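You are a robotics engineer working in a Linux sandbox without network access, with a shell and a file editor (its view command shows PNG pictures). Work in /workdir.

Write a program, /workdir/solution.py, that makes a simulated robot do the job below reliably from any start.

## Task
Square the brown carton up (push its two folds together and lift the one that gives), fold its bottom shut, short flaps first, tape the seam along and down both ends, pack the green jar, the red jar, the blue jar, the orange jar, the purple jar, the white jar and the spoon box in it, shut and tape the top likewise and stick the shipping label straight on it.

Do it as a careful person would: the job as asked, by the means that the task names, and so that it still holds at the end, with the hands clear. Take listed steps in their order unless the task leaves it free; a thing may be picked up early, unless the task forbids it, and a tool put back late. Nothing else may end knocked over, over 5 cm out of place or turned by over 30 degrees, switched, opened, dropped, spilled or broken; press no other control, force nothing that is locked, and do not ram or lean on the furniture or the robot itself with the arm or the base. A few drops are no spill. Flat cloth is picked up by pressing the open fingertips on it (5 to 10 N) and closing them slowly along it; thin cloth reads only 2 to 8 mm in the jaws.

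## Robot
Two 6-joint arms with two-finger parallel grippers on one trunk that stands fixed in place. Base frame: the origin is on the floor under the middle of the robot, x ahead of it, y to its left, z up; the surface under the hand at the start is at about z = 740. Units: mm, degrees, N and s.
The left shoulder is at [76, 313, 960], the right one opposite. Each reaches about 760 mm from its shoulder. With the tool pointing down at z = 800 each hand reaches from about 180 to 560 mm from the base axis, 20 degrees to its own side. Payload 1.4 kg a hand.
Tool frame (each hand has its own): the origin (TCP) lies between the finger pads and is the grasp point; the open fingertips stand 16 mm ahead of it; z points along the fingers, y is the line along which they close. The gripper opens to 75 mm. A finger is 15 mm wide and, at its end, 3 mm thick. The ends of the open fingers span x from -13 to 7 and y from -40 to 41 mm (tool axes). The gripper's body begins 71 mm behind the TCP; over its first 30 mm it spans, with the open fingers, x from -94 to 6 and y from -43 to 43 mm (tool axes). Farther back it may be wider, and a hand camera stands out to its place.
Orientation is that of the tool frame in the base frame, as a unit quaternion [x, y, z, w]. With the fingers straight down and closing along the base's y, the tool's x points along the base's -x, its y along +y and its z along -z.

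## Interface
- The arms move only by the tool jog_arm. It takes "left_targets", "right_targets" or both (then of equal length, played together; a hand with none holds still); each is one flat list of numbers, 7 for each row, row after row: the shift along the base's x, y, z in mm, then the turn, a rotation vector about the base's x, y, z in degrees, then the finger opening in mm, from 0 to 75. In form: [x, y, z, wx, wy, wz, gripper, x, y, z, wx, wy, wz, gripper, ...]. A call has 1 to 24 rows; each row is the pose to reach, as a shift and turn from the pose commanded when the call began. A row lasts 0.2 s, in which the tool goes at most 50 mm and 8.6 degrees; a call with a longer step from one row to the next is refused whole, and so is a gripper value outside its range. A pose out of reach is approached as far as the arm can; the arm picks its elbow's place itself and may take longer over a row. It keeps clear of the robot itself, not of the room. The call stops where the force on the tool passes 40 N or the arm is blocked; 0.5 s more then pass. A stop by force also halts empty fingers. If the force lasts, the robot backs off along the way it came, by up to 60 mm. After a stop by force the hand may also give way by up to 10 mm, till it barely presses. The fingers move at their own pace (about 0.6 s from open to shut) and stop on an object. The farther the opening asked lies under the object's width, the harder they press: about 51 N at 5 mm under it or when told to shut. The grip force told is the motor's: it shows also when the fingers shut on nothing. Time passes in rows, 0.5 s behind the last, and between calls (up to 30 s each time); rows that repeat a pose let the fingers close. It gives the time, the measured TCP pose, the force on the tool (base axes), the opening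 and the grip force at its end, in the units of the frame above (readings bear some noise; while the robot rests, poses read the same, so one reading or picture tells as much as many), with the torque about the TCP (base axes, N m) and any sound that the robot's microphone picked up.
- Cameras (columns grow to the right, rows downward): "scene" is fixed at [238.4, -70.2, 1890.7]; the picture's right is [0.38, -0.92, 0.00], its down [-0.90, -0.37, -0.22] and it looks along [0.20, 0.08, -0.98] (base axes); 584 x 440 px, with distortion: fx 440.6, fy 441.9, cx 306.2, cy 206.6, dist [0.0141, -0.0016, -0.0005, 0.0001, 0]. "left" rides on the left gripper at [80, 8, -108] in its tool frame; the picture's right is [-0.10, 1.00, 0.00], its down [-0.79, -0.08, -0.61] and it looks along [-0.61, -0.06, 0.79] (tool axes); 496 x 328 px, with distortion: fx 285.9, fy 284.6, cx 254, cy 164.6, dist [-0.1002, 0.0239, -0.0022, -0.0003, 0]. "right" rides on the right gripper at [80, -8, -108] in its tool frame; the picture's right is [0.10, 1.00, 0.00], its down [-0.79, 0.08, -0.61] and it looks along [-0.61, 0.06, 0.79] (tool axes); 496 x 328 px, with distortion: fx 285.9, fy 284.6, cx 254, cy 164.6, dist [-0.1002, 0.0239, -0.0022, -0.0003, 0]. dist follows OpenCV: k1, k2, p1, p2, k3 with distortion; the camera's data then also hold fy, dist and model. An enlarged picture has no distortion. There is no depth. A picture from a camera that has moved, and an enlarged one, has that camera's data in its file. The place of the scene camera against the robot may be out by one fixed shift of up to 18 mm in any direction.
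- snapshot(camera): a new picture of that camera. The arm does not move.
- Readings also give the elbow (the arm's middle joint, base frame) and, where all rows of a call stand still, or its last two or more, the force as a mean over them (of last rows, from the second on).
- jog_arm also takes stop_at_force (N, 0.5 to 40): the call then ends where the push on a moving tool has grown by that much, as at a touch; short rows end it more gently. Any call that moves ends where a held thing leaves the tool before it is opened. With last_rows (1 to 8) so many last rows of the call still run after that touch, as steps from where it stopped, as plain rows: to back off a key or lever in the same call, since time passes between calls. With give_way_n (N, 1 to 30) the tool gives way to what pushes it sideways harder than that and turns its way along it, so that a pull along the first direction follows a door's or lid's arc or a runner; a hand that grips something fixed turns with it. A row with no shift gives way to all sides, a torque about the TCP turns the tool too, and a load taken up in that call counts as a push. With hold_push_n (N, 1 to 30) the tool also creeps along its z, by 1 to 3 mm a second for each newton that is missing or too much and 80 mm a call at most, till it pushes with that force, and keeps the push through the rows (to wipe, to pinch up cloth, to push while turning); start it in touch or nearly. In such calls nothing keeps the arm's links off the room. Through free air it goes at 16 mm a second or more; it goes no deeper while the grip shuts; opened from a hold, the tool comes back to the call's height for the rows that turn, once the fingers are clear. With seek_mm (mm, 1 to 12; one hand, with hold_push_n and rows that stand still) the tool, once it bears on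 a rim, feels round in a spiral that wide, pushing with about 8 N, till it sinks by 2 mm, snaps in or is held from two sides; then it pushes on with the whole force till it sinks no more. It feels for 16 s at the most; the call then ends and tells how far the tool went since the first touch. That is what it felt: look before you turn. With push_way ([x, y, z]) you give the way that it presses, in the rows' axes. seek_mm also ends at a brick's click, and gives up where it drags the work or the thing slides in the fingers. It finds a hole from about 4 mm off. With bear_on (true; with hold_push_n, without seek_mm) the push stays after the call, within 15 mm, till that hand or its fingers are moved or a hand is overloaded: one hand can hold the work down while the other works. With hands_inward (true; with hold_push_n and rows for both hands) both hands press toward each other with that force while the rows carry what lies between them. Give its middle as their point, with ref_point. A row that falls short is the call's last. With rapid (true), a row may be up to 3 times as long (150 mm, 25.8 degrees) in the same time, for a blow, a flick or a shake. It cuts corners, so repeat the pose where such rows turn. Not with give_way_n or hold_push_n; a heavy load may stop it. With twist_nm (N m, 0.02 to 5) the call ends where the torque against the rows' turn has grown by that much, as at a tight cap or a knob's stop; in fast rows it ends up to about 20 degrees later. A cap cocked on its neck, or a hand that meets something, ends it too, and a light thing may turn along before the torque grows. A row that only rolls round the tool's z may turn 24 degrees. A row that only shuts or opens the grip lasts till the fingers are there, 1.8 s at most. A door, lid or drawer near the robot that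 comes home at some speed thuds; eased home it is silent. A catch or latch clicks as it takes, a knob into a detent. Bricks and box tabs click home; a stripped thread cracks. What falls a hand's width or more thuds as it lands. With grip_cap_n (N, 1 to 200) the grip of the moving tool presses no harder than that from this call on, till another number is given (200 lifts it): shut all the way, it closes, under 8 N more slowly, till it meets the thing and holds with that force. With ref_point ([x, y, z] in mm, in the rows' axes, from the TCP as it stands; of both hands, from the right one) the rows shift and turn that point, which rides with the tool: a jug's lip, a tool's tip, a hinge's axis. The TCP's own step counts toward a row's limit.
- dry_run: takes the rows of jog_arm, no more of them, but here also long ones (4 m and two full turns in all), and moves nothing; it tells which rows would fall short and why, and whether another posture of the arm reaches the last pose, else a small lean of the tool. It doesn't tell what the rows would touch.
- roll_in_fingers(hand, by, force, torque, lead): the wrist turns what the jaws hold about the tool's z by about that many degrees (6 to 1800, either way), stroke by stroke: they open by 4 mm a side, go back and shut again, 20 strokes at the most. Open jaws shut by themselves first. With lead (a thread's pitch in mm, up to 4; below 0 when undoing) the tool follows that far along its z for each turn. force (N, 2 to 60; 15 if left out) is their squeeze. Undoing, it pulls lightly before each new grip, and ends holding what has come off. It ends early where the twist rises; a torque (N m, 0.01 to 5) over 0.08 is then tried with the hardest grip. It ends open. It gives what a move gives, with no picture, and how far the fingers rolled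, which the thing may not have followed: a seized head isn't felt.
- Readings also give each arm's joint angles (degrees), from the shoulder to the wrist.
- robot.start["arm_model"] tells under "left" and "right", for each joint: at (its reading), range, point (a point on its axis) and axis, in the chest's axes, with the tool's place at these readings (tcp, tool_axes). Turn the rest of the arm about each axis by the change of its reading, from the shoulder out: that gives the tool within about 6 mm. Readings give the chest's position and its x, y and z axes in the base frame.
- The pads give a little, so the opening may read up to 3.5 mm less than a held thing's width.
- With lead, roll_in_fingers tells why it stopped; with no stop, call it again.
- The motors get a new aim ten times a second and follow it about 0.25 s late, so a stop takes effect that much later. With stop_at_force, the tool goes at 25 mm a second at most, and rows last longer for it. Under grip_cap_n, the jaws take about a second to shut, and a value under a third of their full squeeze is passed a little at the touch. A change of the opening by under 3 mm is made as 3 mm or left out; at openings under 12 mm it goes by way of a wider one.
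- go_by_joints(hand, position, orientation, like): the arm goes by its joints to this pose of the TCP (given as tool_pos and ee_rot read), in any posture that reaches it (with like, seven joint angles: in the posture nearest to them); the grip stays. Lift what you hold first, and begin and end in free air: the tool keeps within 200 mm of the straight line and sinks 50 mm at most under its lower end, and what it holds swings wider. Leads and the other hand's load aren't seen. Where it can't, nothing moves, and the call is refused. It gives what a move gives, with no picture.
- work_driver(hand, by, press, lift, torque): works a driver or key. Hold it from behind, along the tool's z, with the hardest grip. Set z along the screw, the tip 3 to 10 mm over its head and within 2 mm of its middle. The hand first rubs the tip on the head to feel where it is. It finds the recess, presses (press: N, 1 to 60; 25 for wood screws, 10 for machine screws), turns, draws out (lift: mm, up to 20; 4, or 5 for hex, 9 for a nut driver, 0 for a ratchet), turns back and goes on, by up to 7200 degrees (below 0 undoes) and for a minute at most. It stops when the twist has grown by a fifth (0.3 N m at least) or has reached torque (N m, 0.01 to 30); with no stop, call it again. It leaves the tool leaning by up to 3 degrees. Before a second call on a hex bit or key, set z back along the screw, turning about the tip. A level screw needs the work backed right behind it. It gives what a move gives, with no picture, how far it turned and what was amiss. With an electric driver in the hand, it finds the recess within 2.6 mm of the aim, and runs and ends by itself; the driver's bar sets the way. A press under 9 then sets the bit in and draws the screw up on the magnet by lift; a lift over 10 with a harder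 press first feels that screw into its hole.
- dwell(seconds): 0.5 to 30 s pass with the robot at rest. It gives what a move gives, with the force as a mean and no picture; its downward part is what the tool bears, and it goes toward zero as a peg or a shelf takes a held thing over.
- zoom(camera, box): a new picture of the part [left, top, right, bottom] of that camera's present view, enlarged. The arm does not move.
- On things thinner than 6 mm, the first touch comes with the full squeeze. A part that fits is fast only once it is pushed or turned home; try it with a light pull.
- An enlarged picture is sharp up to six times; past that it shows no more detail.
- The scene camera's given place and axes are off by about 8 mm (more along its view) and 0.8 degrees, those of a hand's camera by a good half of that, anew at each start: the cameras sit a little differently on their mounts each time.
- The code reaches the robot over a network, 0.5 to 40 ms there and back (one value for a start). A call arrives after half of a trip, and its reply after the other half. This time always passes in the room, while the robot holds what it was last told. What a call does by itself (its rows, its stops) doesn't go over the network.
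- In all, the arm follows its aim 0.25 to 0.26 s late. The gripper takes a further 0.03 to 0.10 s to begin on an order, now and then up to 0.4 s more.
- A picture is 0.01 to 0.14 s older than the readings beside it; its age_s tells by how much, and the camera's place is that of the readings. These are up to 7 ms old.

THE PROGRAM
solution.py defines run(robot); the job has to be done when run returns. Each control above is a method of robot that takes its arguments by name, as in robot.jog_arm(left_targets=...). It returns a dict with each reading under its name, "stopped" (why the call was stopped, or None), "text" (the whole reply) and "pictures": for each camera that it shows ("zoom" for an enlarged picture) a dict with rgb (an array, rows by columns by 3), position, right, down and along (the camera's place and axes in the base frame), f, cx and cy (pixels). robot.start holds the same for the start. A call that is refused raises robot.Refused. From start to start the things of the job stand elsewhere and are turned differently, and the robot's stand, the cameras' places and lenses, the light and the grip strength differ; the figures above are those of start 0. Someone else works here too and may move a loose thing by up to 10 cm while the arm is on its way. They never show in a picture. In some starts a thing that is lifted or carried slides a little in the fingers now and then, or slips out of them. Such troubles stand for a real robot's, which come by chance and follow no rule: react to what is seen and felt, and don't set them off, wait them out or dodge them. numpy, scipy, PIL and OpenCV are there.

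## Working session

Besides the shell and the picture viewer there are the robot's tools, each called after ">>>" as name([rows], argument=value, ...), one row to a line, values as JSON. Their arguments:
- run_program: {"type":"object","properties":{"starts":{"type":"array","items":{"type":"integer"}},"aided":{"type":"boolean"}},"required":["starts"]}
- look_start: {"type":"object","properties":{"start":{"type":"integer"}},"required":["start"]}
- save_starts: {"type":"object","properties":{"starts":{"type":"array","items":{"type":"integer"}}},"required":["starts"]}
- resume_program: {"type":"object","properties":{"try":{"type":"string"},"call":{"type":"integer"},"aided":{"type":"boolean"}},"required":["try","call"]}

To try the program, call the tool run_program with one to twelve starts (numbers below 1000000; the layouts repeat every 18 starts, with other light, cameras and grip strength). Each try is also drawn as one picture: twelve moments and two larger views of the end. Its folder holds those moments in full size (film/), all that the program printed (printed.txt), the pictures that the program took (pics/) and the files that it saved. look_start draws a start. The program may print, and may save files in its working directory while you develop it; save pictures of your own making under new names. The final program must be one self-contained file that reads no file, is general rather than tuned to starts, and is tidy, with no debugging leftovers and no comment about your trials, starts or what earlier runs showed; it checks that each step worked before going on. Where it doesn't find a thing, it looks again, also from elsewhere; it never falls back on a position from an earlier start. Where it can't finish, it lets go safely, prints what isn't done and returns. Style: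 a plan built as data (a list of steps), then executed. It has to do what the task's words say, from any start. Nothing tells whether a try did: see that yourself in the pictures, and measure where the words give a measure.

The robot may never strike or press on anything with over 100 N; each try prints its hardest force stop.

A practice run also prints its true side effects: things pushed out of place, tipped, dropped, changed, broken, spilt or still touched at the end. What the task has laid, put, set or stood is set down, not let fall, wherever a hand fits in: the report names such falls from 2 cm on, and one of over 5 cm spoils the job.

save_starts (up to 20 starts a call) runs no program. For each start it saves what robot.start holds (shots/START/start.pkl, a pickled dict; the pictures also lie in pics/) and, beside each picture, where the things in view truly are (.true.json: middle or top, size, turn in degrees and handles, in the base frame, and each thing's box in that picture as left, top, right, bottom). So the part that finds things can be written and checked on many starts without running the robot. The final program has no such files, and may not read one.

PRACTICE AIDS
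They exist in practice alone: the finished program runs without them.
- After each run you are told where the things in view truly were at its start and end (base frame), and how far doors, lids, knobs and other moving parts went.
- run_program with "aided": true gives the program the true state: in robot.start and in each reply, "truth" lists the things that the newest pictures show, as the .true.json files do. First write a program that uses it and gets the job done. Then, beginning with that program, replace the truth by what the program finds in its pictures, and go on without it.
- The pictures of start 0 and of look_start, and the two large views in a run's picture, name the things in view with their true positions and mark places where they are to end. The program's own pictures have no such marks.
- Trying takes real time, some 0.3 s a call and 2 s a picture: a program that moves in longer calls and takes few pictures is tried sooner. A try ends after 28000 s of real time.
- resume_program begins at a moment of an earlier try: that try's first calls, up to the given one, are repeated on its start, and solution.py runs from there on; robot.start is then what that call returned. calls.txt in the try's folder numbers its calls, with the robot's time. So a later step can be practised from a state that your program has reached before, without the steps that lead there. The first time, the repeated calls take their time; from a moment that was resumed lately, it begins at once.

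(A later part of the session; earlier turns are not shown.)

```bash
cd /workdir; ls; wc -l src/*.py dev/aid.py
```

```text
__pycache__
dev
pics
runs
shots
solution.py
src
start0
   189 src/a_geometry.py
   124 src/b_arm.py
   370 src/c_motion.py
    64 src/d_carton.py
   175 src/e_sight.py
   130 src/f_calibrate.py
   244 src/g_find.py
   173 src/h_survey.py
    51 src/l_handle.py
   344 src/m_fold.py
   192 src/n_tape.py
   178 src/o_pack.py
   112 src/p_label.py
   199 src/q_steps.py
    64 src/r_plan.py
   147 dev/aid.py
  2756 total
```

```bash
cd /workdir; ls runs | tail -20; tail -40 runs/060_start1/out.txt
```

```text
058_start6
058_start7
058_start8
058_start9
059_start1
059_start12
059_start13
059_start14
059_start15
059_start16
059_start17
059_start4
060_start1
060_start12
060_start13
060_start14
060_start16
060_start17
060_start4
060_start6
tape [np.float64(2.03), np.float64(1.71)]
strayed 0 [455] borne |L p[379 5 906] e[-2 4 -3] F[ -0.4   0.2 -14.6] w41
[459] held at start [-11 -2 -9][-11 -2 -15] w 21.8
[461] 2 roller [-116 7 -42] e [94] axis [-1 100 7] F [ 10.7 -20.2 -22.7] L [ -6.6  -0.  -14.9] gun [-12 2 -7][-12 5 -13] box err [0 2 0] yaw 1.1 t 90
[463] 7 roller [-70 11 25] e [95] axis [-3 100 7] F [  7.2 -24.  -30.6] L [  0.3   0.1 -11.4] gun [-10 -2 -9][-10 -1 -14] box err [-3 2 0] yaw 1.1 t 90
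behind -12.0 [464] ['heard: rip']
[465] 10 roller [16 31 6] e [91] axis [-1 99 14] F [  5.5 -20.2 -38.5] L [  1.1   0.1 -11.2] gun [-9 -1 -10][-9 -0 -15] box err [-3 2 0] yaw 1.1 t 90
[466] ['heard: snap, rip']
[468] ['heard: rip, rip, rip']
[469] 12 roller [90 7 5] e [58] axis [1 100 7] F [-13.9 -22.  -30.2] L [0.5 0.5 2.3] gun [-9 -2 -10][-8 -0 -16] box err [-3 2 0] yaw 1.1 t 90
[484] borne |L p[458 6 907] e[5 1 1] F[ -1.2   1.3 -12.5] w0
[485] ['right hand out of reach, approached as far as the arm can: row 8 (row 8: the arm would meet the other arm; short by 4.0 mm and 0.0 degrees)']
tape the bottom: an arm fell short of its aim
   at play:515 < move:484 < roll:2024 < tape:2044 < tape_seam:2502 < attempt:2591 [485]
     lw=90 rw=90? bbf=90 lbf=90 rbf=90? fbf=89 [378 -114 861] y-47 t90
[488] ['right hand out of reach, approached as far as the arm can: row 5 (row 5: the arm would meet the other arm; short by 12.0 mm and 0.0 degrees)']
letting go: an arm fell short of its aim
<carton 0.79><spoon box 0.94>   box [440 -68 860] [133] err [0 -4 0] yaw 0.0 [90 97 90 95]     lw=90 rw=90? bbf=90 lbf=90 rbf=90? fbf=89 [379 -114 861] y-47 t90
Traceback (most recent call last):
  File "solution.py", line 2750, in go
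    if not attempt(d,step): say('FAILED',k,step.name,getattr(d,'troubles',[])); return
           ~~~~~~~^^^^^^^^
  File "solution.py", line 2591, in attempt
    step.action(cell, *step.arguments)
    ~~~~~~~~~~~^^^^^^^^^^^^^^^^^^^^^^^
  File "solution.py", line 2494, in tape_seam
    find_gun(cell)
    ~~~~~~~~^^^^^^
  File "solution.py", line 1254, in find_gun
    cell.set_thing(GUN, locate(cell, GUN, gun_search(cell), cell.poses[GUN], ['right'] * 2, 320).pose)
                        ~~~~~~^^^^^^^^^^^^^^^^^^^^^^^^^^^^^^^^^^^^^^^^^^^^^^^^^^^^^^^^^^^^^^^^^^
  File "solution.py", line 1206, in locate
    views.append(look(cell, hand, at(near @ inv(guess), cell.points(name)), distance, name, unlike=views + earlier))
                                                        ~~~~~~~~~~~^^^^^^
  File "solution.py", line 445, in points
    return np.vstack([corners(solid) for solid in self.things[name]])
                                                  ~~~~~~~~~~~^^^^^^
KeyError: 'tape gun'

memory 266 cpu 77
```

```bash
cd /workdir; cat src/a_geometry.py src/b_arm.py
```

```text
"""Square, fold, tape, pack and label a shipping carton with two soft-jointed arms.

Lengths are in mm, angles in degrees, forces in N. A pose is a 4 x 4 matrix in the base frame;
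most functions also take whole arrays of poses, so that many ways of doing a step can be
compared at once.
"""
import copy
import itertools
import re
from collections import namedtuple

import cv2
import numpy as np
from scipy import ndimage, sparse, spatial
from scipy.optimize import least_squares
from scipy.spatial.transform import Rotation


class Trouble(Exception):
    """A step could not be done, or did not have its effect."""


def expect(holds, otherwise):
    if not holds:
        raise Trouble(otherwise)


# ---------------------------------------------------------------------------------------------
# Geometry
# ---------------------------------------------------------------------------------------------

X, Y, Z = np.eye(3)
DOWN = np.diag([-1.0, 1.0, -1.0, 1.0])
TABLE = 740.0


def vec(*parts):
    return np.stack(np.broadcast_arrays(*parts), -1).astype(float)


def sin(angle):
    return np.sin(np.radians(angle))


def cos(angle):
    return np.cos(np.radians(angle))


def atan2(y, x):
    return np.degrees(np.arctan2(y, x))


def wrap(angle, period=360):
    return (angle + period / 2) % period - period / 2


def norm(v):
    return np.linalg.norm(v, axis=-1)


def unit(v):
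    return np.asarray(v, float) / norm(v)[..., None]


def shift(*parts):
    """A pure shift, from a vector or from its three parts."""
    offset = vec(*parts) if len(parts) == 3 else np.asarray(parts[0], float)
    pose = np.broadcast_to(np.eye(4), offset.shape[:-1] + (4, 4)).copy()
    pose[..., :3, 3] = offset
    return pose


def rot(axis, angle):
    """A pure turn about a unit axis."""
    x, y, z = axis
    cross = np.array([[0, -z, y, 0], [z, 0, -x, 0], [-y, x, 0, 0], [0, 0, 0, 0]])
    angle = np.asarray(angle, float)[..., None, None]
    return np.eye(4) + sin(angle) * cross + (1 - cos(angle)) * (cross @ cross)


def twist(numbers):
    """The pose given by a shift and a rotation vector."""
    numbers = np.asarray(numbers, float)
    pose = shift(numbers[..., :3])
    pose[..., :3, :3] = Rotation.from_rotvec(numbers[..., 3:6], degrees=True).as_matrix()
    return pose


def turn_between(a, b):
    """The rotation vector, in base axes, that takes pose a to pose b."""
    turn = b[..., :3, :3] @ np.swapaxes(a[..., :3, :3], -1, -2)
    return Rotation.from_matrix(turn).as_rotvec(degrees=True)


def blend(a, b, share):
    """The poses at these shares of the straight way from a to b."""
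    share = np.asarray(share, float)[..., None]
    pose = twist(np.concatenate([share * np.zeros(3), share * turn_between(a, b)], -1)) @ a
    pose[..., :3, 3] = place(a) + share * (place(b) - place(a))
    return pose


def inv(pose):
    back = np.zeros_like(pose)
    back[..., :3, :3] = np.swapaxes(pose[..., :3, :3], -1, -2)
    back[..., :3, 3] = -np.einsum('...ij,...j->...i', back[..., :3, :3], place(pose))
    back[..., 3, 3] = 1
    return back


def place(pose):
    return pose[..., :3, 3]


def heading(pose):
    return atan2(pose[..., 1, 0], pose[..., 0, 0])


def along(pose, direction):
    return np.einsum('...ij,...j->...i', pose[..., :3, :3], np.asarray(direction, float))


def at(pose, point):
    return along(pose, point) + place(pose)


def on_table(x, y, yaw=0):
    return shift(x, y, TABLE) @ rot(Z, yaw)


def choices(**ranges):
    """All combinations of the named values, as one column of shape (n, 1) for each name."""
    columns = np.array(list(itertools.product(*ranges.values())), float).T[..., None]
    return namedtuple('Choices', ranges)(*columns)


Solid = namedtuple('Solid', 'pose half rounding', defaults=(0,))


def block(pose, low, high):
    """The solid between two corners given in this frame."""
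    low, high = np.asarray(low, float), np.asarray(high, float)
    return Solid(pose @ shift((low + high) / 2), np.abs(high - low) / 2)


def drum(pose, radius, height):
    """An upright cylinder standing on the origin of this frame."""
    return Solid(pose @ shift(0, 0, height / 2), vec(radius, radius, height / 2), radius)


def gap(balls, solids):
    """The least room between balls (..., n, 4: centre and radius) and the solids."""
    columns = np.swapaxes(balls, -1, -2).astype('float32', order='C')
    radii = columns[..., 3, :].copy()
    columns[..., 3, :] = 1
    least = np.full(radii.shape, 999, 'float32')
    for pose, half, rounding in solids:
        local = np.abs(np.float32(inv(pose)[..., :3, :]) @ columns) - np.float32(half - rounding * (X + Y))[:, None]
        x, y, z = np.moveaxis(local, -2, 0)
        least = np.minimum(least, corner_distance(corner_distance(x, y) - rounding, z))
    return np.float64((least - radii).min(-1))


def corner_distance(x, y):
    """The signed distance from the quadrant where x and y are both negative."""
    return np.sqrt(np.maximum(x, 0) ** 2 + np.maximum(y, 0) ** 2) + np.minimum(np.maximum(x, y), 0)


def gap_between(a, b):
    """The least room between two sets of balls."""
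    if a.size > 50000 and b.ndim == 2:
        return np.concatenate([gap_between(half, b) for half in np.array_split(a, 2)])
    squares = a[..., :3] @ np.swapaxes(-2 * b[..., :3], -1, -2)
    squares += (a[..., :3] ** 2).sum(-1)[..., None] + 0.01
    squares += (b[..., :3] ** 2).sum(-1)[..., None, :]
    return ((np.sqrt(squares) - b[..., None, :, 3]).min(-1) - a[..., 3]).min(-1)


def portions(numbers, size):
    """Splits a long job into parts, to spare memory."""
    return np.array_split(numbers, 1 + len(numbers) // size)


def carried(pose, balls):
    """Balls given in a frame, in the base frame."""
    centres = balls[..., :3] @ np.swapaxes(pose[..., :3, :3], -1, -2) + place(pose)[..., None, :]
    return np.concatenate([centres, np.broadcast_to(balls[..., 3:], centres.shape[:-1] + (1,))], -1)


# ---------------------------------------------------------------------------------------------
# The arms: kinematics and shape
# ---------------------------------------------------------------------------------------------

HANDS = ('left', 'right')
OTHER = {'left': 'right', 'right': 'left'}
SIDE = {'left': -1, 'right': 1}
BASE = {hand: vec(60, -300 * side, 960) for hand, side in SIDE.items()}
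JOINT_LOW = vec(-148, -88, 2, -88, 2, -118)
JOINT_HIGH = vec(173, 118, 175, 88, 178, 118)
STIFFNESS = vec(300, 330, 250, 12, 12, 10) * 1000
UPPER_ARM, FOREARM, WRIST, WRIST_TO_TCP = 264, vec(-60, 0, 245), 74, vec(44, 0, 166.3)
LINK_WEIGHTS = ((1, 14.4, (0, 0, 132)), (2, 9.6, (-30, 0, 122)), (3, 4.6, (0, 0, 37)),
                (4, 3.9, (0, 0, 20)), (5, 6.9, (5, 0, 80)))
FLEX_PER_NM = vec(0, 0.05, 0.02, 0.3, 0.3, 0)
PLAY = vec(0, 0.1, 0, 0.1, 0.1, 0.2)
TIP = 16
FINGER_PROFILE = ((1.5, 3, -6), (12, 5.6, -15), (23, 8, -25), (36, 12.5, -36), (48, 17, -47),
                  (60, 21, -66), (71, 24, -93))


def joint_axes(hand):
    side = SIDE[hand]
    return np.array([side * Z, Y, Y, Y, side * X, side * Z])


def link_frames(hand, joints):
    """The frames of the six links, each with its origin on its joint."""
    angles = np.moveaxis(joints - vec(0, 0, 0, 0, 90, 0), -1, 0)
    offsets = (BASE[hand], 20 * X, UPPER_ARM * Z, FOREARM, WRIST * Z, 0 * Z)
    frames, frame = [], np.eye(4)
    for offset, axis, angle in zip(offsets, joint_axes(hand), angles):
        frame = frame @ shift(offset) @ rot(axis, angle)
        frames.append(frame)
    return frames


def forward(hand, joints):
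    return link_frames(hand, joints)[5] @ shift(WRIST_TO_TCP)


def inverse(hand, pose):
    """The joint angles for a pose; the elbow angle is negative where it is too far away."""
    wrist = at(pose, -WRIST_TO_TCP) - BASE[hand]
    swing = atan2(wrist[..., 1], wrist[..., 0])
    local = rot(Z, -swing) @ pose
    lean = np.degrees(np.arcsin(np.clip(-local[..., 1, 2], -1, 1)))
    slope = wrap(atan2(local[..., 0, 2], local[..., 2, 2]) - 120) + 120
    roll = heading(rot(X, -lean) @ rot(Y, -slope) @ local)
    out = np.hypot(wrist[..., 0], wrist[..., 1]) - 20 - WRIST * sin(slope)
    up = wrist[..., 2] - WRIST * cos(slope)
    lower, crank = norm(FOREARM), atan2(-FOREARM[0], FOREARM[2])
    cosine = (out ** 2 + up ** 2 - UPPER_ARM ** 2 - lower ** 2) / (2 * UPPER_ARM * lower)
    bend = np.degrees(np.arccos(np.clip(cosine, -1, 1)))
    shoulder = atan2(out, up) - atan2(lower * sin(bend), UPPER_ARM + lower * cos(bend))
    elbow = np.where(cosine < 1, bend + crank, -100 * cosine)
    side = SIDE[hand]
    return vec(side * swing, shoulder, elbow, slope - shoulder - elbow, 90 + side * lean, side * roll)


def joint_room(joints):
    """Degrees left before the nearest joint limit; a nearly straight elbow counts as one."""
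    room = np.minimum(joints - JOINT_LOW, JOINT_HIGH - joints)
    return np.minimum(room.min(-1), (joints[..., 2] - 22) / 2)


def joint_torques(hand, frames, point, force, link=5):
    """What a force at a point of this link does to each joint, in N mm."""
    torques = [(along(frame, axis) * np.cross(point - place(frame), force)).sum(-1) * (n <= link)
               for n, (frame, axis) in enumerate(zip(frames, joint_axes(hand)))]
    return vec(*torques)


def flex(hand, joints):
    """How far the arm's own weight bends the joints beyond their readings."""
    frames = link_frames(hand, joints)
    torque = sum(joint_torques(hand, frames, at(frames[link], middle), -weight * Z, link)
                 for link, weight, middle in LINK_WEIGHTS) / 1000
    return FLEX_PER_NM * torque + PLAY * np.tanh(torque / 0.1)


def finger_shape():
    """Balls that fill one finger, its inner face at y = 0; the first two are its tip."""
    return np.array([(x, thick / 2, TIP - depth, thick / 2)
                     for depth, thick, back in FINGER_PROFILE
                     for x in np.linspace(7 - thick / 2, back + thick / 2, 2 + int(depth ** 0.5 / 2.4))])


def finger_edges():
    """Points along the four edges of one finger."""
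    depths, thick, back = np.array(FINGER_PROFILE).T
    return np.array([(x, y, TIP - depth) for depth in range(0, 72, 4)
                     for x in (7, np.interp(depth, depths, back)) for y in (0, np.interp(depth, depths, thick))])


FINGER, FINGER_EDGES = finger_shape(), finger_edges()
HAND_BODY = np.array(
    [(x, y, -80, 14) for x in (-81, -56, -31, -6) for y in (-29, 0, 29)]
    + [(x, y, z, 2) for x in (-93, 6) for y in (-41, 41) for z in (-72, -90)]
    + [(-44, 0, z, 29) for z in (-110, -145, -180)] + [(-85, 0, -104, 14)]
    + [(x, 0, -127, 8) for x in (0, 20, 40, 60)] + [(90, 0, -125, 24)], float)
LINK_SHAPES = {1: np.array([(0, 0, z, 42) for z in (90, 180, 264)], float),
               2: np.array([(-60, 0, z, 42) for z in (10, 70, 130, 190, 245)], float),
               3: np.array([(-40, 0, 30, 38), (-65, 0, 74, 40)], float)}


def finger_balls(opening, first=0):
    """Both fingers in the tool frame, from ball number `first` on."""
    one = FINGER[first:] + np.asarray(opening, float)[..., None, None] * vec(0, 0.5, 0, 0)
    return np.concatenate([one, one * vec(1, -1, 1, 1)], -2)


def body_balls(hand, joints):
    """The arm and the hand without its fingers."""
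    frames = link_frames(hand, joints)
    parts = [carried(frames[link], shape) for link, shape in LINK_SHAPES.items()]
    return np.concatenate(parts + [carried(frames[5] @ shift(WRIST_TO_TCP), HAND_BODY)], -2)


def arm_balls(hand, pose, opening):
    fingers = carried(pose, finger_balls(opening))
    return np.concatenate([body_balls(hand, inverse(hand, pose)), fingers], -2)
```

```bash
cd /workdir; cat src/c_motion.py src/d_carton.py
```

```text
# ---------------------------------------------------------------------------------------------
# Moving the arms. Aims are true poses; the errors of the readings and the give of the soft
# joints under a load or a wanted push are made up for in the commands.
# ---------------------------------------------------------------------------------------------

Aim = namedtuple('Aim', 'pose opening force', defaults=(None, (0, 0, 0)))
Option = namedtuple('Option', 'merit number way opening')
Load = namedtuple('Load', 'name way opening grasp width weight middle balls')
NO_LOAD = Load(None, None, 0, np.eye(4), 0, 0, 0 * Z, np.zeros((0, 4)))
GUN, FEEDER, LABEL = 'tape gun', 'label feeder', 'label'
ROWS_PER_CALL, ROW_SHIFT, ROW_TURN = 24, 48, 8.3
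GOOD, FAIR = 1.6, 1.0
HOME = vec(-10, -5, 95, 70, 90, 0)
TRUNK = [block(np.eye(4), (-200, -490, 780), (156, 490, 856)), drum(shift(-80, 0, 850), 68, 1000)]
MOUNTS = [drum(shift(base - 110 * Z), 56, 162) for base in BASE.values()]


JOINTS, CAMERA, FOOT = slice(0, 6), slice(6, 12), slice(12, 18)
USUAL_ERRORS = np.r_[np.zeros(16), -0.7, 0]


def foot_error(hand, errors):
    return shift(BASE[hand]) @ twist(errors[..., FOOT]) @ shift(-BASE[hand])


def true_pose(hand, joints, errors):
    """Where the tool is at these readings, given the errors of the joints, the camera and the arm's foot."""
    return foot_error(hand, errors) @ forward(hand, joints + errors[..., JOINTS] + flex(hand, joints))


class Arm:
    """One arm: what it reads, what it was told, and how its readings err."""

    def __init__(self, hand, reply):
        self.hand, self.errors, self.load, self.contact = hand, USUAL_ERRORS, NO_LOAD, TIP * Z
        self.read(reply)
        self.opening, self.mount = 75, inv(self.reading) @ camera_pose(reply['pictures'][hand])
        self.sight = HandView(self, reply['pictures'][hand])
        self.accept()

    def read(self, reply):
        self.joints = np.delete(np.array(reply[self.hand + '_joint angles'], float), 2)
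        self.reading = shift(reply[self.hand + '_tool_pos'])
        self.reading[:3, :3] = Rotation.from_quat(reply[self.hand + '_ee_rot']).as_matrix()
        self.width = reply[self.hand + '_width']

    def accept(self):
        """After a stop the robot takes the measured pose as the commanded one."""
        self.command, self.aim, self.force = self.reading, self.pose, np.zeros(3)

    @property
    def pose(self):
        rounding = place(self.reading) - place(forward(self.hand, self.joints))
        return shift(rounding) @ true_pose(self.hand, self.joints, self.errors)

    def joints_for(self, pose):
        return inverse(self.hand, inv(foot_error(self.hand, self.errors)) @ pose) - self.errors[JOINTS]

    def pose_for(self, joints):
        return foot_error(self.hand, self.errors) @ forward(self.hand, joints + self.errors[JOINTS])

    def lead(self, joints, force):
        """How far the command must lead the joints to bear the load and push with this force."""
        frames = link_frames(self.hand, joints)
        tool = frames[5] @ shift(WRIST_TO_TCP)
        torque = (joint_torques(self.hand, frames, at(tool, self.contact), force)
                  + joint_torques(self.hand, frames, at(tool @ inv(self.load.grasp), self.load.middle), self.load.weight * Z))
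        return np.degrees(torque / STIFFNESS)

    def command_for(self, pose, force):
        joints = self.joints_for(pose)
        joints = joints - flex(self.hand, joints)
        joints = joints + self.lead(joints, force)
        if (joints < JOINT_LOW).any() or (joints > JOINT_HIGH).any():
            raise Trouble(f'the {self.hand} arm cannot reach')
        return forward(self.hand, joints)

    def push(self):
        """The force that the contact point exerts, from how far the joints trail the command."""
        idle = self.lead(self.joints, np.zeros(3))
        trail = inverse(self.hand, self.command) - self.joints - idle
        return np.linalg.lstsq((self.lead(self.joints, np.eye(3)) - idle).T, trail, rcond=None)[0]

    def trunk_room(self, joints):
        """The room from the trunk as the robot itself reckons it, by its readings."""
        return gap(arm_balls(self.hand, forward(self.hand, joints), 75)[..., 3:, :], TRUNK + MOUNTS) - 14

    def balls(self, pose=None, opening=None):
        pose = self.aim if pose is None else pose
        own = arm_balls(self.hand, pose, self.opening if opening is None else opening)
        return np.concatenate([own, carried(pose @ inv(self.load.grasp), self.load.balls)], -2)


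class Cell:
    """The robot in its room."""

    def __init__(self, robot):
        self.robot = robot
        self.arms = {hand: Arm(hand, robot.start) for hand in HANDS}
        self.things = {'table': [block(np.eye(4), (-300, -1500, 600), (1500, 1500, TABLE))], 'robot': TRUNK}
        self.flat, self.sleeve, self.opened = None, None, FLAT_ANGLE
        self.box, self.upper, self.lower, self.bottom_up = None, UPRIGHT, UPRIGHT, False
        self.poses, self.packed, self.handled, self.sounds = {}, [], set(), ''
        self.gun_home = self.board = self.table = self.scene = self.survey = None
        self.scene_error = np.eye(4)

    def call(self, control, **arguments):
        reply = getattr(self.robot, control)(**arguments)
        self.sounds += ' '.join(re.findall('heard.*', reply['text']))
        if 'left_joint angles' in reply:
            for arm in self.arms.values():
                arm.read(reply)
        return reply

    def set_box(self, pose=None, upper=None, lower=None):
        """Notes where the box is and how its flaps stand; a box that is turned over swaps its two ends."""
        self.box = self.box if pose is None else pose
        self.upper, self.lower = upper or self.upper, lower or self.lower
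        if self.box[2, 2] < -0.5:
            self.box, self.upper, self.lower = self.box @ rot(X, 180), self.lower, self.upper
            self.bottom_up = not self.bottom_up
        self.things['carton'] = box_solids(self.box, self.upper, self.lower)

    def set_sleeve(self, base, angle):
        self.sleeve, self.opened, self.things['carton'] = base, angle, sleeve_solids(base, angle)

    def set_thing(self, name, pose):
        solids = gun_solids(pose) if name == GUN else feeder_solids(pose) if name == FEEDER else item_solids(name, pose)
        self.poses[name], self.things[name] = pose, solids

    def points(self, name):
        return np.vstack([corners(solid) for solid in self.things[name]])

    def inside_table(self, points):
        """How far points lie inside the part of the table that is known because things stood on it."""
        return np.minimum(points[..., :2] - self.table[0], self.table[1] - points[..., :2]).min(-1)

    def supposed(self, without=(), box=None, upper=None):
        """A copy to plan with: without some things, or with the box or its flaps set otherwise."""
        cell = copy.copy(self)
        cell.things = {name: solids for name, solids in self.things.items() if name not in without}
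        cell.poses = dict(self.poses)
        if box is not None or upper is not None:
            cell.set_box(box, upper)
        return cell

    def solids(self, *without):
        return [solid for name, parts in self.things.items() if name not in without for solid in parts]

    def move(self, speed=30, hold=0, stop_at_force=None, **ways):
        """Takes each named hand through its aims, in step with the other, at `speed` mm a row.

        Tells whether a touch ended the move; any other stop is trouble.
        """
        ways = {hand: [way] if isinstance(way, Aim) else list(way) for hand, way in ways.items()}
        now = {hand: Aim(self.arms[hand].aim, self.arms[hand].opening, self.arms[hand].force)
               for hand in ways}
        rows = []
        for aims in zip(*ways.values()):
            goal = {hand: Aim(now[hand].pose if aim.pose is None else aim.pose,
                              now[hand].opening if aim.opening is None else aim.opening,
                              np.asarray(aim.force, float)) for hand, aim in zip(ways, aims)}
            count = max(max(norm(place(goal[hand].pose) - place(now[hand].pose)) / speed,
                            norm(turn_between(now[hand].pose, goal[hand].pose)) / min(7.5, speed / 3),
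                            norm(goal[hand].force - now[hand].force) / 4, 1) for hand in ways)
            for share in np.linspace(0, 1, int(count + 0.99) + 1)[1:]:
                rows.append({hand: Aim(blend(now[hand].pose, goal[hand].pose, share), goal[hand].opening,
                                       now[hand].force + share * (goal[hand].force - now[hand].force))
                             for hand in ways})
            now = goal
        return self.play(rows + rows[-1:] * hold, stop_at_force)

    def play(self, rows, stop_at_force=None):
        """Sends rows of aims to the robot, adding rows wherever a step would be too long."""
        hands = list(rows[0])
        commands, last = [], {hand: self.arms[hand].command for hand in hands}
        for row in rows:
            goal = {hand: self.arms[hand].command_for(aim.pose, aim.force) for hand, aim in row.items()}
            count = max(max(norm(place(goal[hand]) - place(last[hand])) / ROW_SHIFT,
                            norm(turn_between(last[hand], goal[hand])) / ROW_TURN) for hand in hands)
            commands += [(row, {hand: blend(last[hand], goal[hand], share) for hand in hands})
                         for share in np.linspace(0, 1, int(count) + 2)[1:]]
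            last = goal
        options = {'stop_at_force': stop_at_force} if stop_at_force else {}
        for first in range(0, len(commands), ROWS_PER_CALL):
            part = commands[first:first + ROWS_PER_CALL]
            for hand in hands:
                start = self.arms[hand].command
                options[hand + '_targets'] = [
                    float(number) for row, poses in part for number in
                    (*place(poses[hand] - start), *turn_between(start, poses[hand]), row[hand].opening)]
            reply = self.call('jog_arm', **options)
            row, poses = part[-1]
            for hand in hands:
                arm = self.arms[hand]
                (arm.aim, arm.opening, arm.force), arm.command = row[hand], poses[hand]
            if reply['stopped'] or re.search('commanded pose is now|out of reach', reply['text']):
                for hand in hands:
                    self.arms[hand].accept()
                if stop_at_force and 'limit' not in str(reply['stopped']):
                    return True
                raise Trouble(reply['stopped'] or 'an arm fell short of its aim')
        return False

    def felt(self, hand):
        """The mean force that a resting hand exerts on its surroundings, less what it carries."""
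        reply = self.call('dwell', seconds=0.6)
        return -np.array(reply[hand + '_mean force']) - self.arms[hand].load.weight * Z

    def press(self, hand, direction, force, most=20):
        """Creeps on in this direction until the hand presses with the force; tells how far it went."""
        arm, gone = self.arms[hand], 0
        while gone < most and (missing := force - self.felt(hand) @ direction) > 0:
            step = np.clip(missing / 3, 0.7, 2)
            gone += step
            self.move(**{hand: Aim(shift(step * direction) @ arm.aim, None, arm.force)})
        return gone

    def catch_up(self, hand, direction):
        """Where the contact point has been held back from its aim, goes on in this direction till it is there."""
        arm = self.arms[hand]
        goal = at(arm.aim, arm.contact)
        for _ in range(3):
            behind = (goal - at(arm.pose, arm.contact)) @ direction
            print('behind', round(behind, 1), end=' ')  #dbg
            if behind < 6:
                break
            self.move(speed=8, hold=1, **{hand: Aim(shift(min(behind, 10) * direction) @ arm.aim, None, arm.force)})

    def grip(self, hand, opening):
        arm = self.arms[hand]
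        self.move(hold=3, **{hand: Aim(None, opening, arm.force)})
        return arm.width

    def room(self, hand, poses, opening, without=(), touched=(), pushed=()):
        """Joint room (degrees) and free room (mm) of ways (n, k, 4, 4) for one hand.

        Things named in `without` are left out. The fingertips may reach the solids in `touched`,
        the whole fingers those in `pushed`.
        """
        arm = self.arms[hand]
        joints = arm.joints_for(poses)
        joint = joint_room(joints).min(-1)
        free, opening = np.full(len(poses), -99.0), np.broadcast_to(opening, poses.shape[:2])
        solids, near = self.solids('table', *without), [*touched, *self.things['table']]
        for part in portions(np.flatnonzero(joint > 3), 400 // poses.shape[1]):
            tools = poses[part]
            body = body_balls(hand, inverse(hand, tools))
            free[part] = np.min([gap(body, [*solids, *near, *pushed]), arm.trunk_room(joints[part]),
                                 gap(carried(tools, finger_balls(opening[part])), solids),
                                 3 * gap(carried(tools, finger_balls(opening[part], 6)), near)], 0).min(-1)
        return joint, free

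    def options(self, hand, poses, opening, cost=0, **scene):
        """The feasible ones of several ways (n, k, 4, 4) for one hand, the best first."""
        merits = merit(*self.room(hand, poses, opening, **scene)) - np.ravel(cost)
        opening = np.broadcast_to(opening, poses.shape[:2])
        return [Option(merits[n], n, poses[n], opening[n])
                for n in np.argsort(-merits)[:40] if np.isfinite(merits[n])]

    def pair(self, left=None, right=None):
        """The best options for two hands that keep apart, and their merit; a hand with none stands still."""
        options = {hand: given if given is not None else
                   [Option(2.3, 0, self.arms[hand].aim[None], self.arms[hand].opening)]
                   for hand, given in zip(HANDS, (left, right))}
        balls = {hand: [self.arms[hand].balls(option.way, option.opening) for option in options[hand]]
                 for hand in HANDS}
        sums = sorted(((weakest(a.merit, b.merit), i, j) for i, a in enumerate(options['left'])
                       for j, b in enumerate(options['right'])), reverse=True)
        record, picks = -np.inf, None
        for total, i, j in sums[:600]:
            if total <= record:
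                break
            apart = gap_between(balls['left'][i], balls['right'][j]).min()
            if apart > 6 and (score := total - max(0, 0.7 - apart / 35)) > record:
                record, picks = score, {'left': options['left'][i], 'right': options['right'][j]}
        return record, picks

    def choose(self, hand, poses, opening, cost=0, **scene):
        """The best of several ways for one hand, with the other standing still."""
        return best(self.pair(**{hand: self.options(hand, poses, opening, cost, **scene)}))[hand]

    def travel(self, hand, pose, opening=None, without=()):
        """Takes a hand to a pose by a way that keeps clear of everything known."""
        arm = self.arms[hand]
        opening = arm.opening if opening is None else opening
        solids, other = self.solids(*without), self.arms[OTHER[hand]].balls()

        def clearance(joints):
            balls = arm.balls(arm.pose_for(joints), max(opening, arm.opening))
            return np.min([gap(balls, solids), gap_between(balls, other) - 10, arm.trunk_room(joints)], 0)

        ends = np.array([arm.aim, pose])
        raised = shift(0, 0, vec(0, 50, 110, 190))[:, None] @ ends
        nodes = arm.joints_for(raised.reshape(-1, 4, 4))
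        spread = np.random.default_rng(0).normal(0, 25, (90, 6))
        nodes = np.vstack([nodes, HOME, (nodes[0] + nodes[1] + HOME) / 3 + spread,
                           nodes[:2].repeat(15, 0) + spread[:30] / 2])
        nodes = nodes[(joint_room(nodes) > 4) | (np.arange(len(nodes)) < 2)]
        for wanted in (30, 15, 5):
            corners = find_way(nodes, clearance, wanted)
            if corners is not None:
                break
        else:
            raise Trouble(f'no free way for the {hand} arm')
        rows = []
        for a, b in zip(corners, corners[1:]):
            poses = arm.pose_for(np.linspace(a, b, 20))
            count = max(norm(np.diff(place(poses), axis=0)).max() / (25 if arm.load.weight else 40),
                        norm(turn_between(poses[:-1], poses[1:])).max() / 7.5) * 19
            poses = arm.pose_for(np.linspace(a, b, int(count) + 2)[1:])
            rows += [{hand: Aim(step, opening, np.zeros(3))} for step in (*poses, poses[-1])]
        self.play(rows)

    def go_home(self, *hands):
        for hand in hands:
            self.travel(hand, self.arms[hand].pose_for(HOME))


def find_way(nodes, clearance, wanted):
    """The shortest chain of joint-space nodes from node 0 to node 1 that has enough room.

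    Near the two ends, which may lie close to things, the room only has to grow steadily.
    """
    weights = vec(1, 1, 1, 0.5, 0.5, 0.3)
    lengths = norm((nodes[:, None] - nodes) * weights) + 10
    at_ends, checked = clearance(nodes[:2]) - 3, set()
    for _ in range(150):
        total, before = sparse.csgraph.dijkstra(lengths, indices=1, return_predecessors=True)
        if not np.isfinite(total[0]):
            return None
        chain = [0]
        while chain[-1] != 1:
            chain.append(before[chain[-1]])
        for a, b in zip(chain, chain[1:]):
            if (a, b) in checked:
                continue
            steps = np.linspace(nodes[a], nodes[b], int(lengths[a, b] / 1.5))
            from_ends = norm((steps[:, None] - nodes[:2]) * weights)
            if (clearance(steps) < np.minimum(wanted, (at_ends + from_ends).min(-1))).any():
                lengths[a, b] = lengths[b, a] = np.inf
                break
            checked.add((a, b))
        else:
            return nodes[chain]
    return None


def merit(joint, free):
    """How good a way with this joint room and free room is; about 2 where both are ample."""
    score = np.minimum(joint / 12, 1) + np.minimum(free / 15, 1)
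    score = score + (np.minimum(joint, 30) + np.minimum(free, 40)) / 300
    return np.where((joint > 3) & (free > 0), score, -np.inf)


def weakest(*merits):
    """The merit of several ways that are all needed."""
    return (min(merits) + sum(merits) / len(merits)) / 2


def top(scored):
    """The (merit, plan) pair with the highest merit."""
    return max(scored, key=lambda entry: entry[0], default=(-np.inf, None))


def best(*scored):
    score, plan = top(scored)
    expect(np.isfinite(score), 'there is no room for the hands')
    return plan

# ---------------------------------------------------------------------------------------------
# The carton's shape
# ---------------------------------------------------------------------------------------------

LONG, SHORT, CARD, FLAP = 220, 150, 3.5, 75
LONG_WALL, SHORT_WALL = 91, 84
HALF_FLAT = LONG_WALL / 2 + FLAP
FLAT_HEIGHT, FLAT_ANGLE, OVERFOLD = 12.5, 2, 134
CREASE_TORQUE = 1.55
SHORT_FLAPS, LONG_FLAPS = (0, 2), (1, 3)
UPRIGHT, SHUT = (0, 0, 0, 0), (90, 90, 90, 90)


def right_fold(angle):
    """The rising fold of a sleeve that lies on a long wall, whose middle is the origin."""
    return vec(0, -LONG / 2 - SHORT * cos(angle), CARD + SHORT * sin(angle))


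def sleeve_solids(base, angle):
    """The four sides, flaps included, of a lying sleeve that is opened by this angle."""
    low, top = base @ shift(0, -LONG / 2, CARD), base @ shift(right_fold(angle))
    across = shift(0, LONG, 0)
    return [block(low, (-HALF_FLAT, 0, -CARD), (HALF_FLAT, LONG, 0)),
            block(top, (-HALF_FLAT, 0, 0), (HALF_FLAT, LONG, CARD)),
            block(low @ rot(X, -angle), (-HALF_FLAT, -SHORT, -CARD), (HALF_FLAT, 0, 0)),
            block(low @ across @ rot(X, -angle), (-HALF_FLAT, -SHORT, 0), (HALF_FLAT, 0, CARD))]


def hinge(box, side):
    """The frame of an upper flap's crease: x along it, y inward, z along the unfolded flap.

    A box's frame lies in its middle, x along the seam, z up; side 0 is the one at +x.
    """
    out, up = (SHORT, LONG_WALL) if side in LONG_FLAPS else (LONG, SHORT_WALL)
    return box @ rot(Z, 90 * side) @ shift(out / 2, 0, up / 2) @ rot(Z, 90)


def flap_solid(box, side, angle):
    half = (LONG if side in LONG_FLAPS else SHORT) / 2 - CARD
    return block(hinge(box, side) @ rot(X, -np.asarray(angle)), (-half, -CARD, 0), (half, 0, FLAP))


def wall_solid(box, side):
    half, height = (LONG / 2, LONG_WALL) if side in LONG_FLAPS else (SHORT / 2, SHORT_WALL)
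    return block(hinge(box, side), (-half, -CARD, -height), (half, 0, 0))


def box_solids(box, upper=UPRIGHT, lower=UPRIGHT):
    return ([flap_solid(box, side, upper[side]) for side in range(4)]
            + [wall_solid(box, side) for side in range(4)]
            + [flap_solid(box @ rot(X, 180), side, lower[side]) for side in range(4)])


def extent(flaps):
    """How far one end of the box, with its flaps at these angles, reaches from the middle."""
    return LONG_WALL / 2 + max(CARD, FLAP * cos(flaps[1]), FLAP * cos(flaps[3]))


def box_outline(above, below):
    """Points, as balls, all over a box that reaches this far above and below its middle."""
    grid = choices(x=np.linspace(-1, 1, 7), y=np.linspace(-1, 1, 5), z=np.linspace(-1, 1, 7))
    points = np.hstack(grid)
    x, y, z = points[(np.abs(points) == 1).any(-1)].T
    return vec(x * (LONG / 2 + CARD), y * (SHORT / 2 + CARD), (above - below + z * (above + below)) / 2, 0)
```

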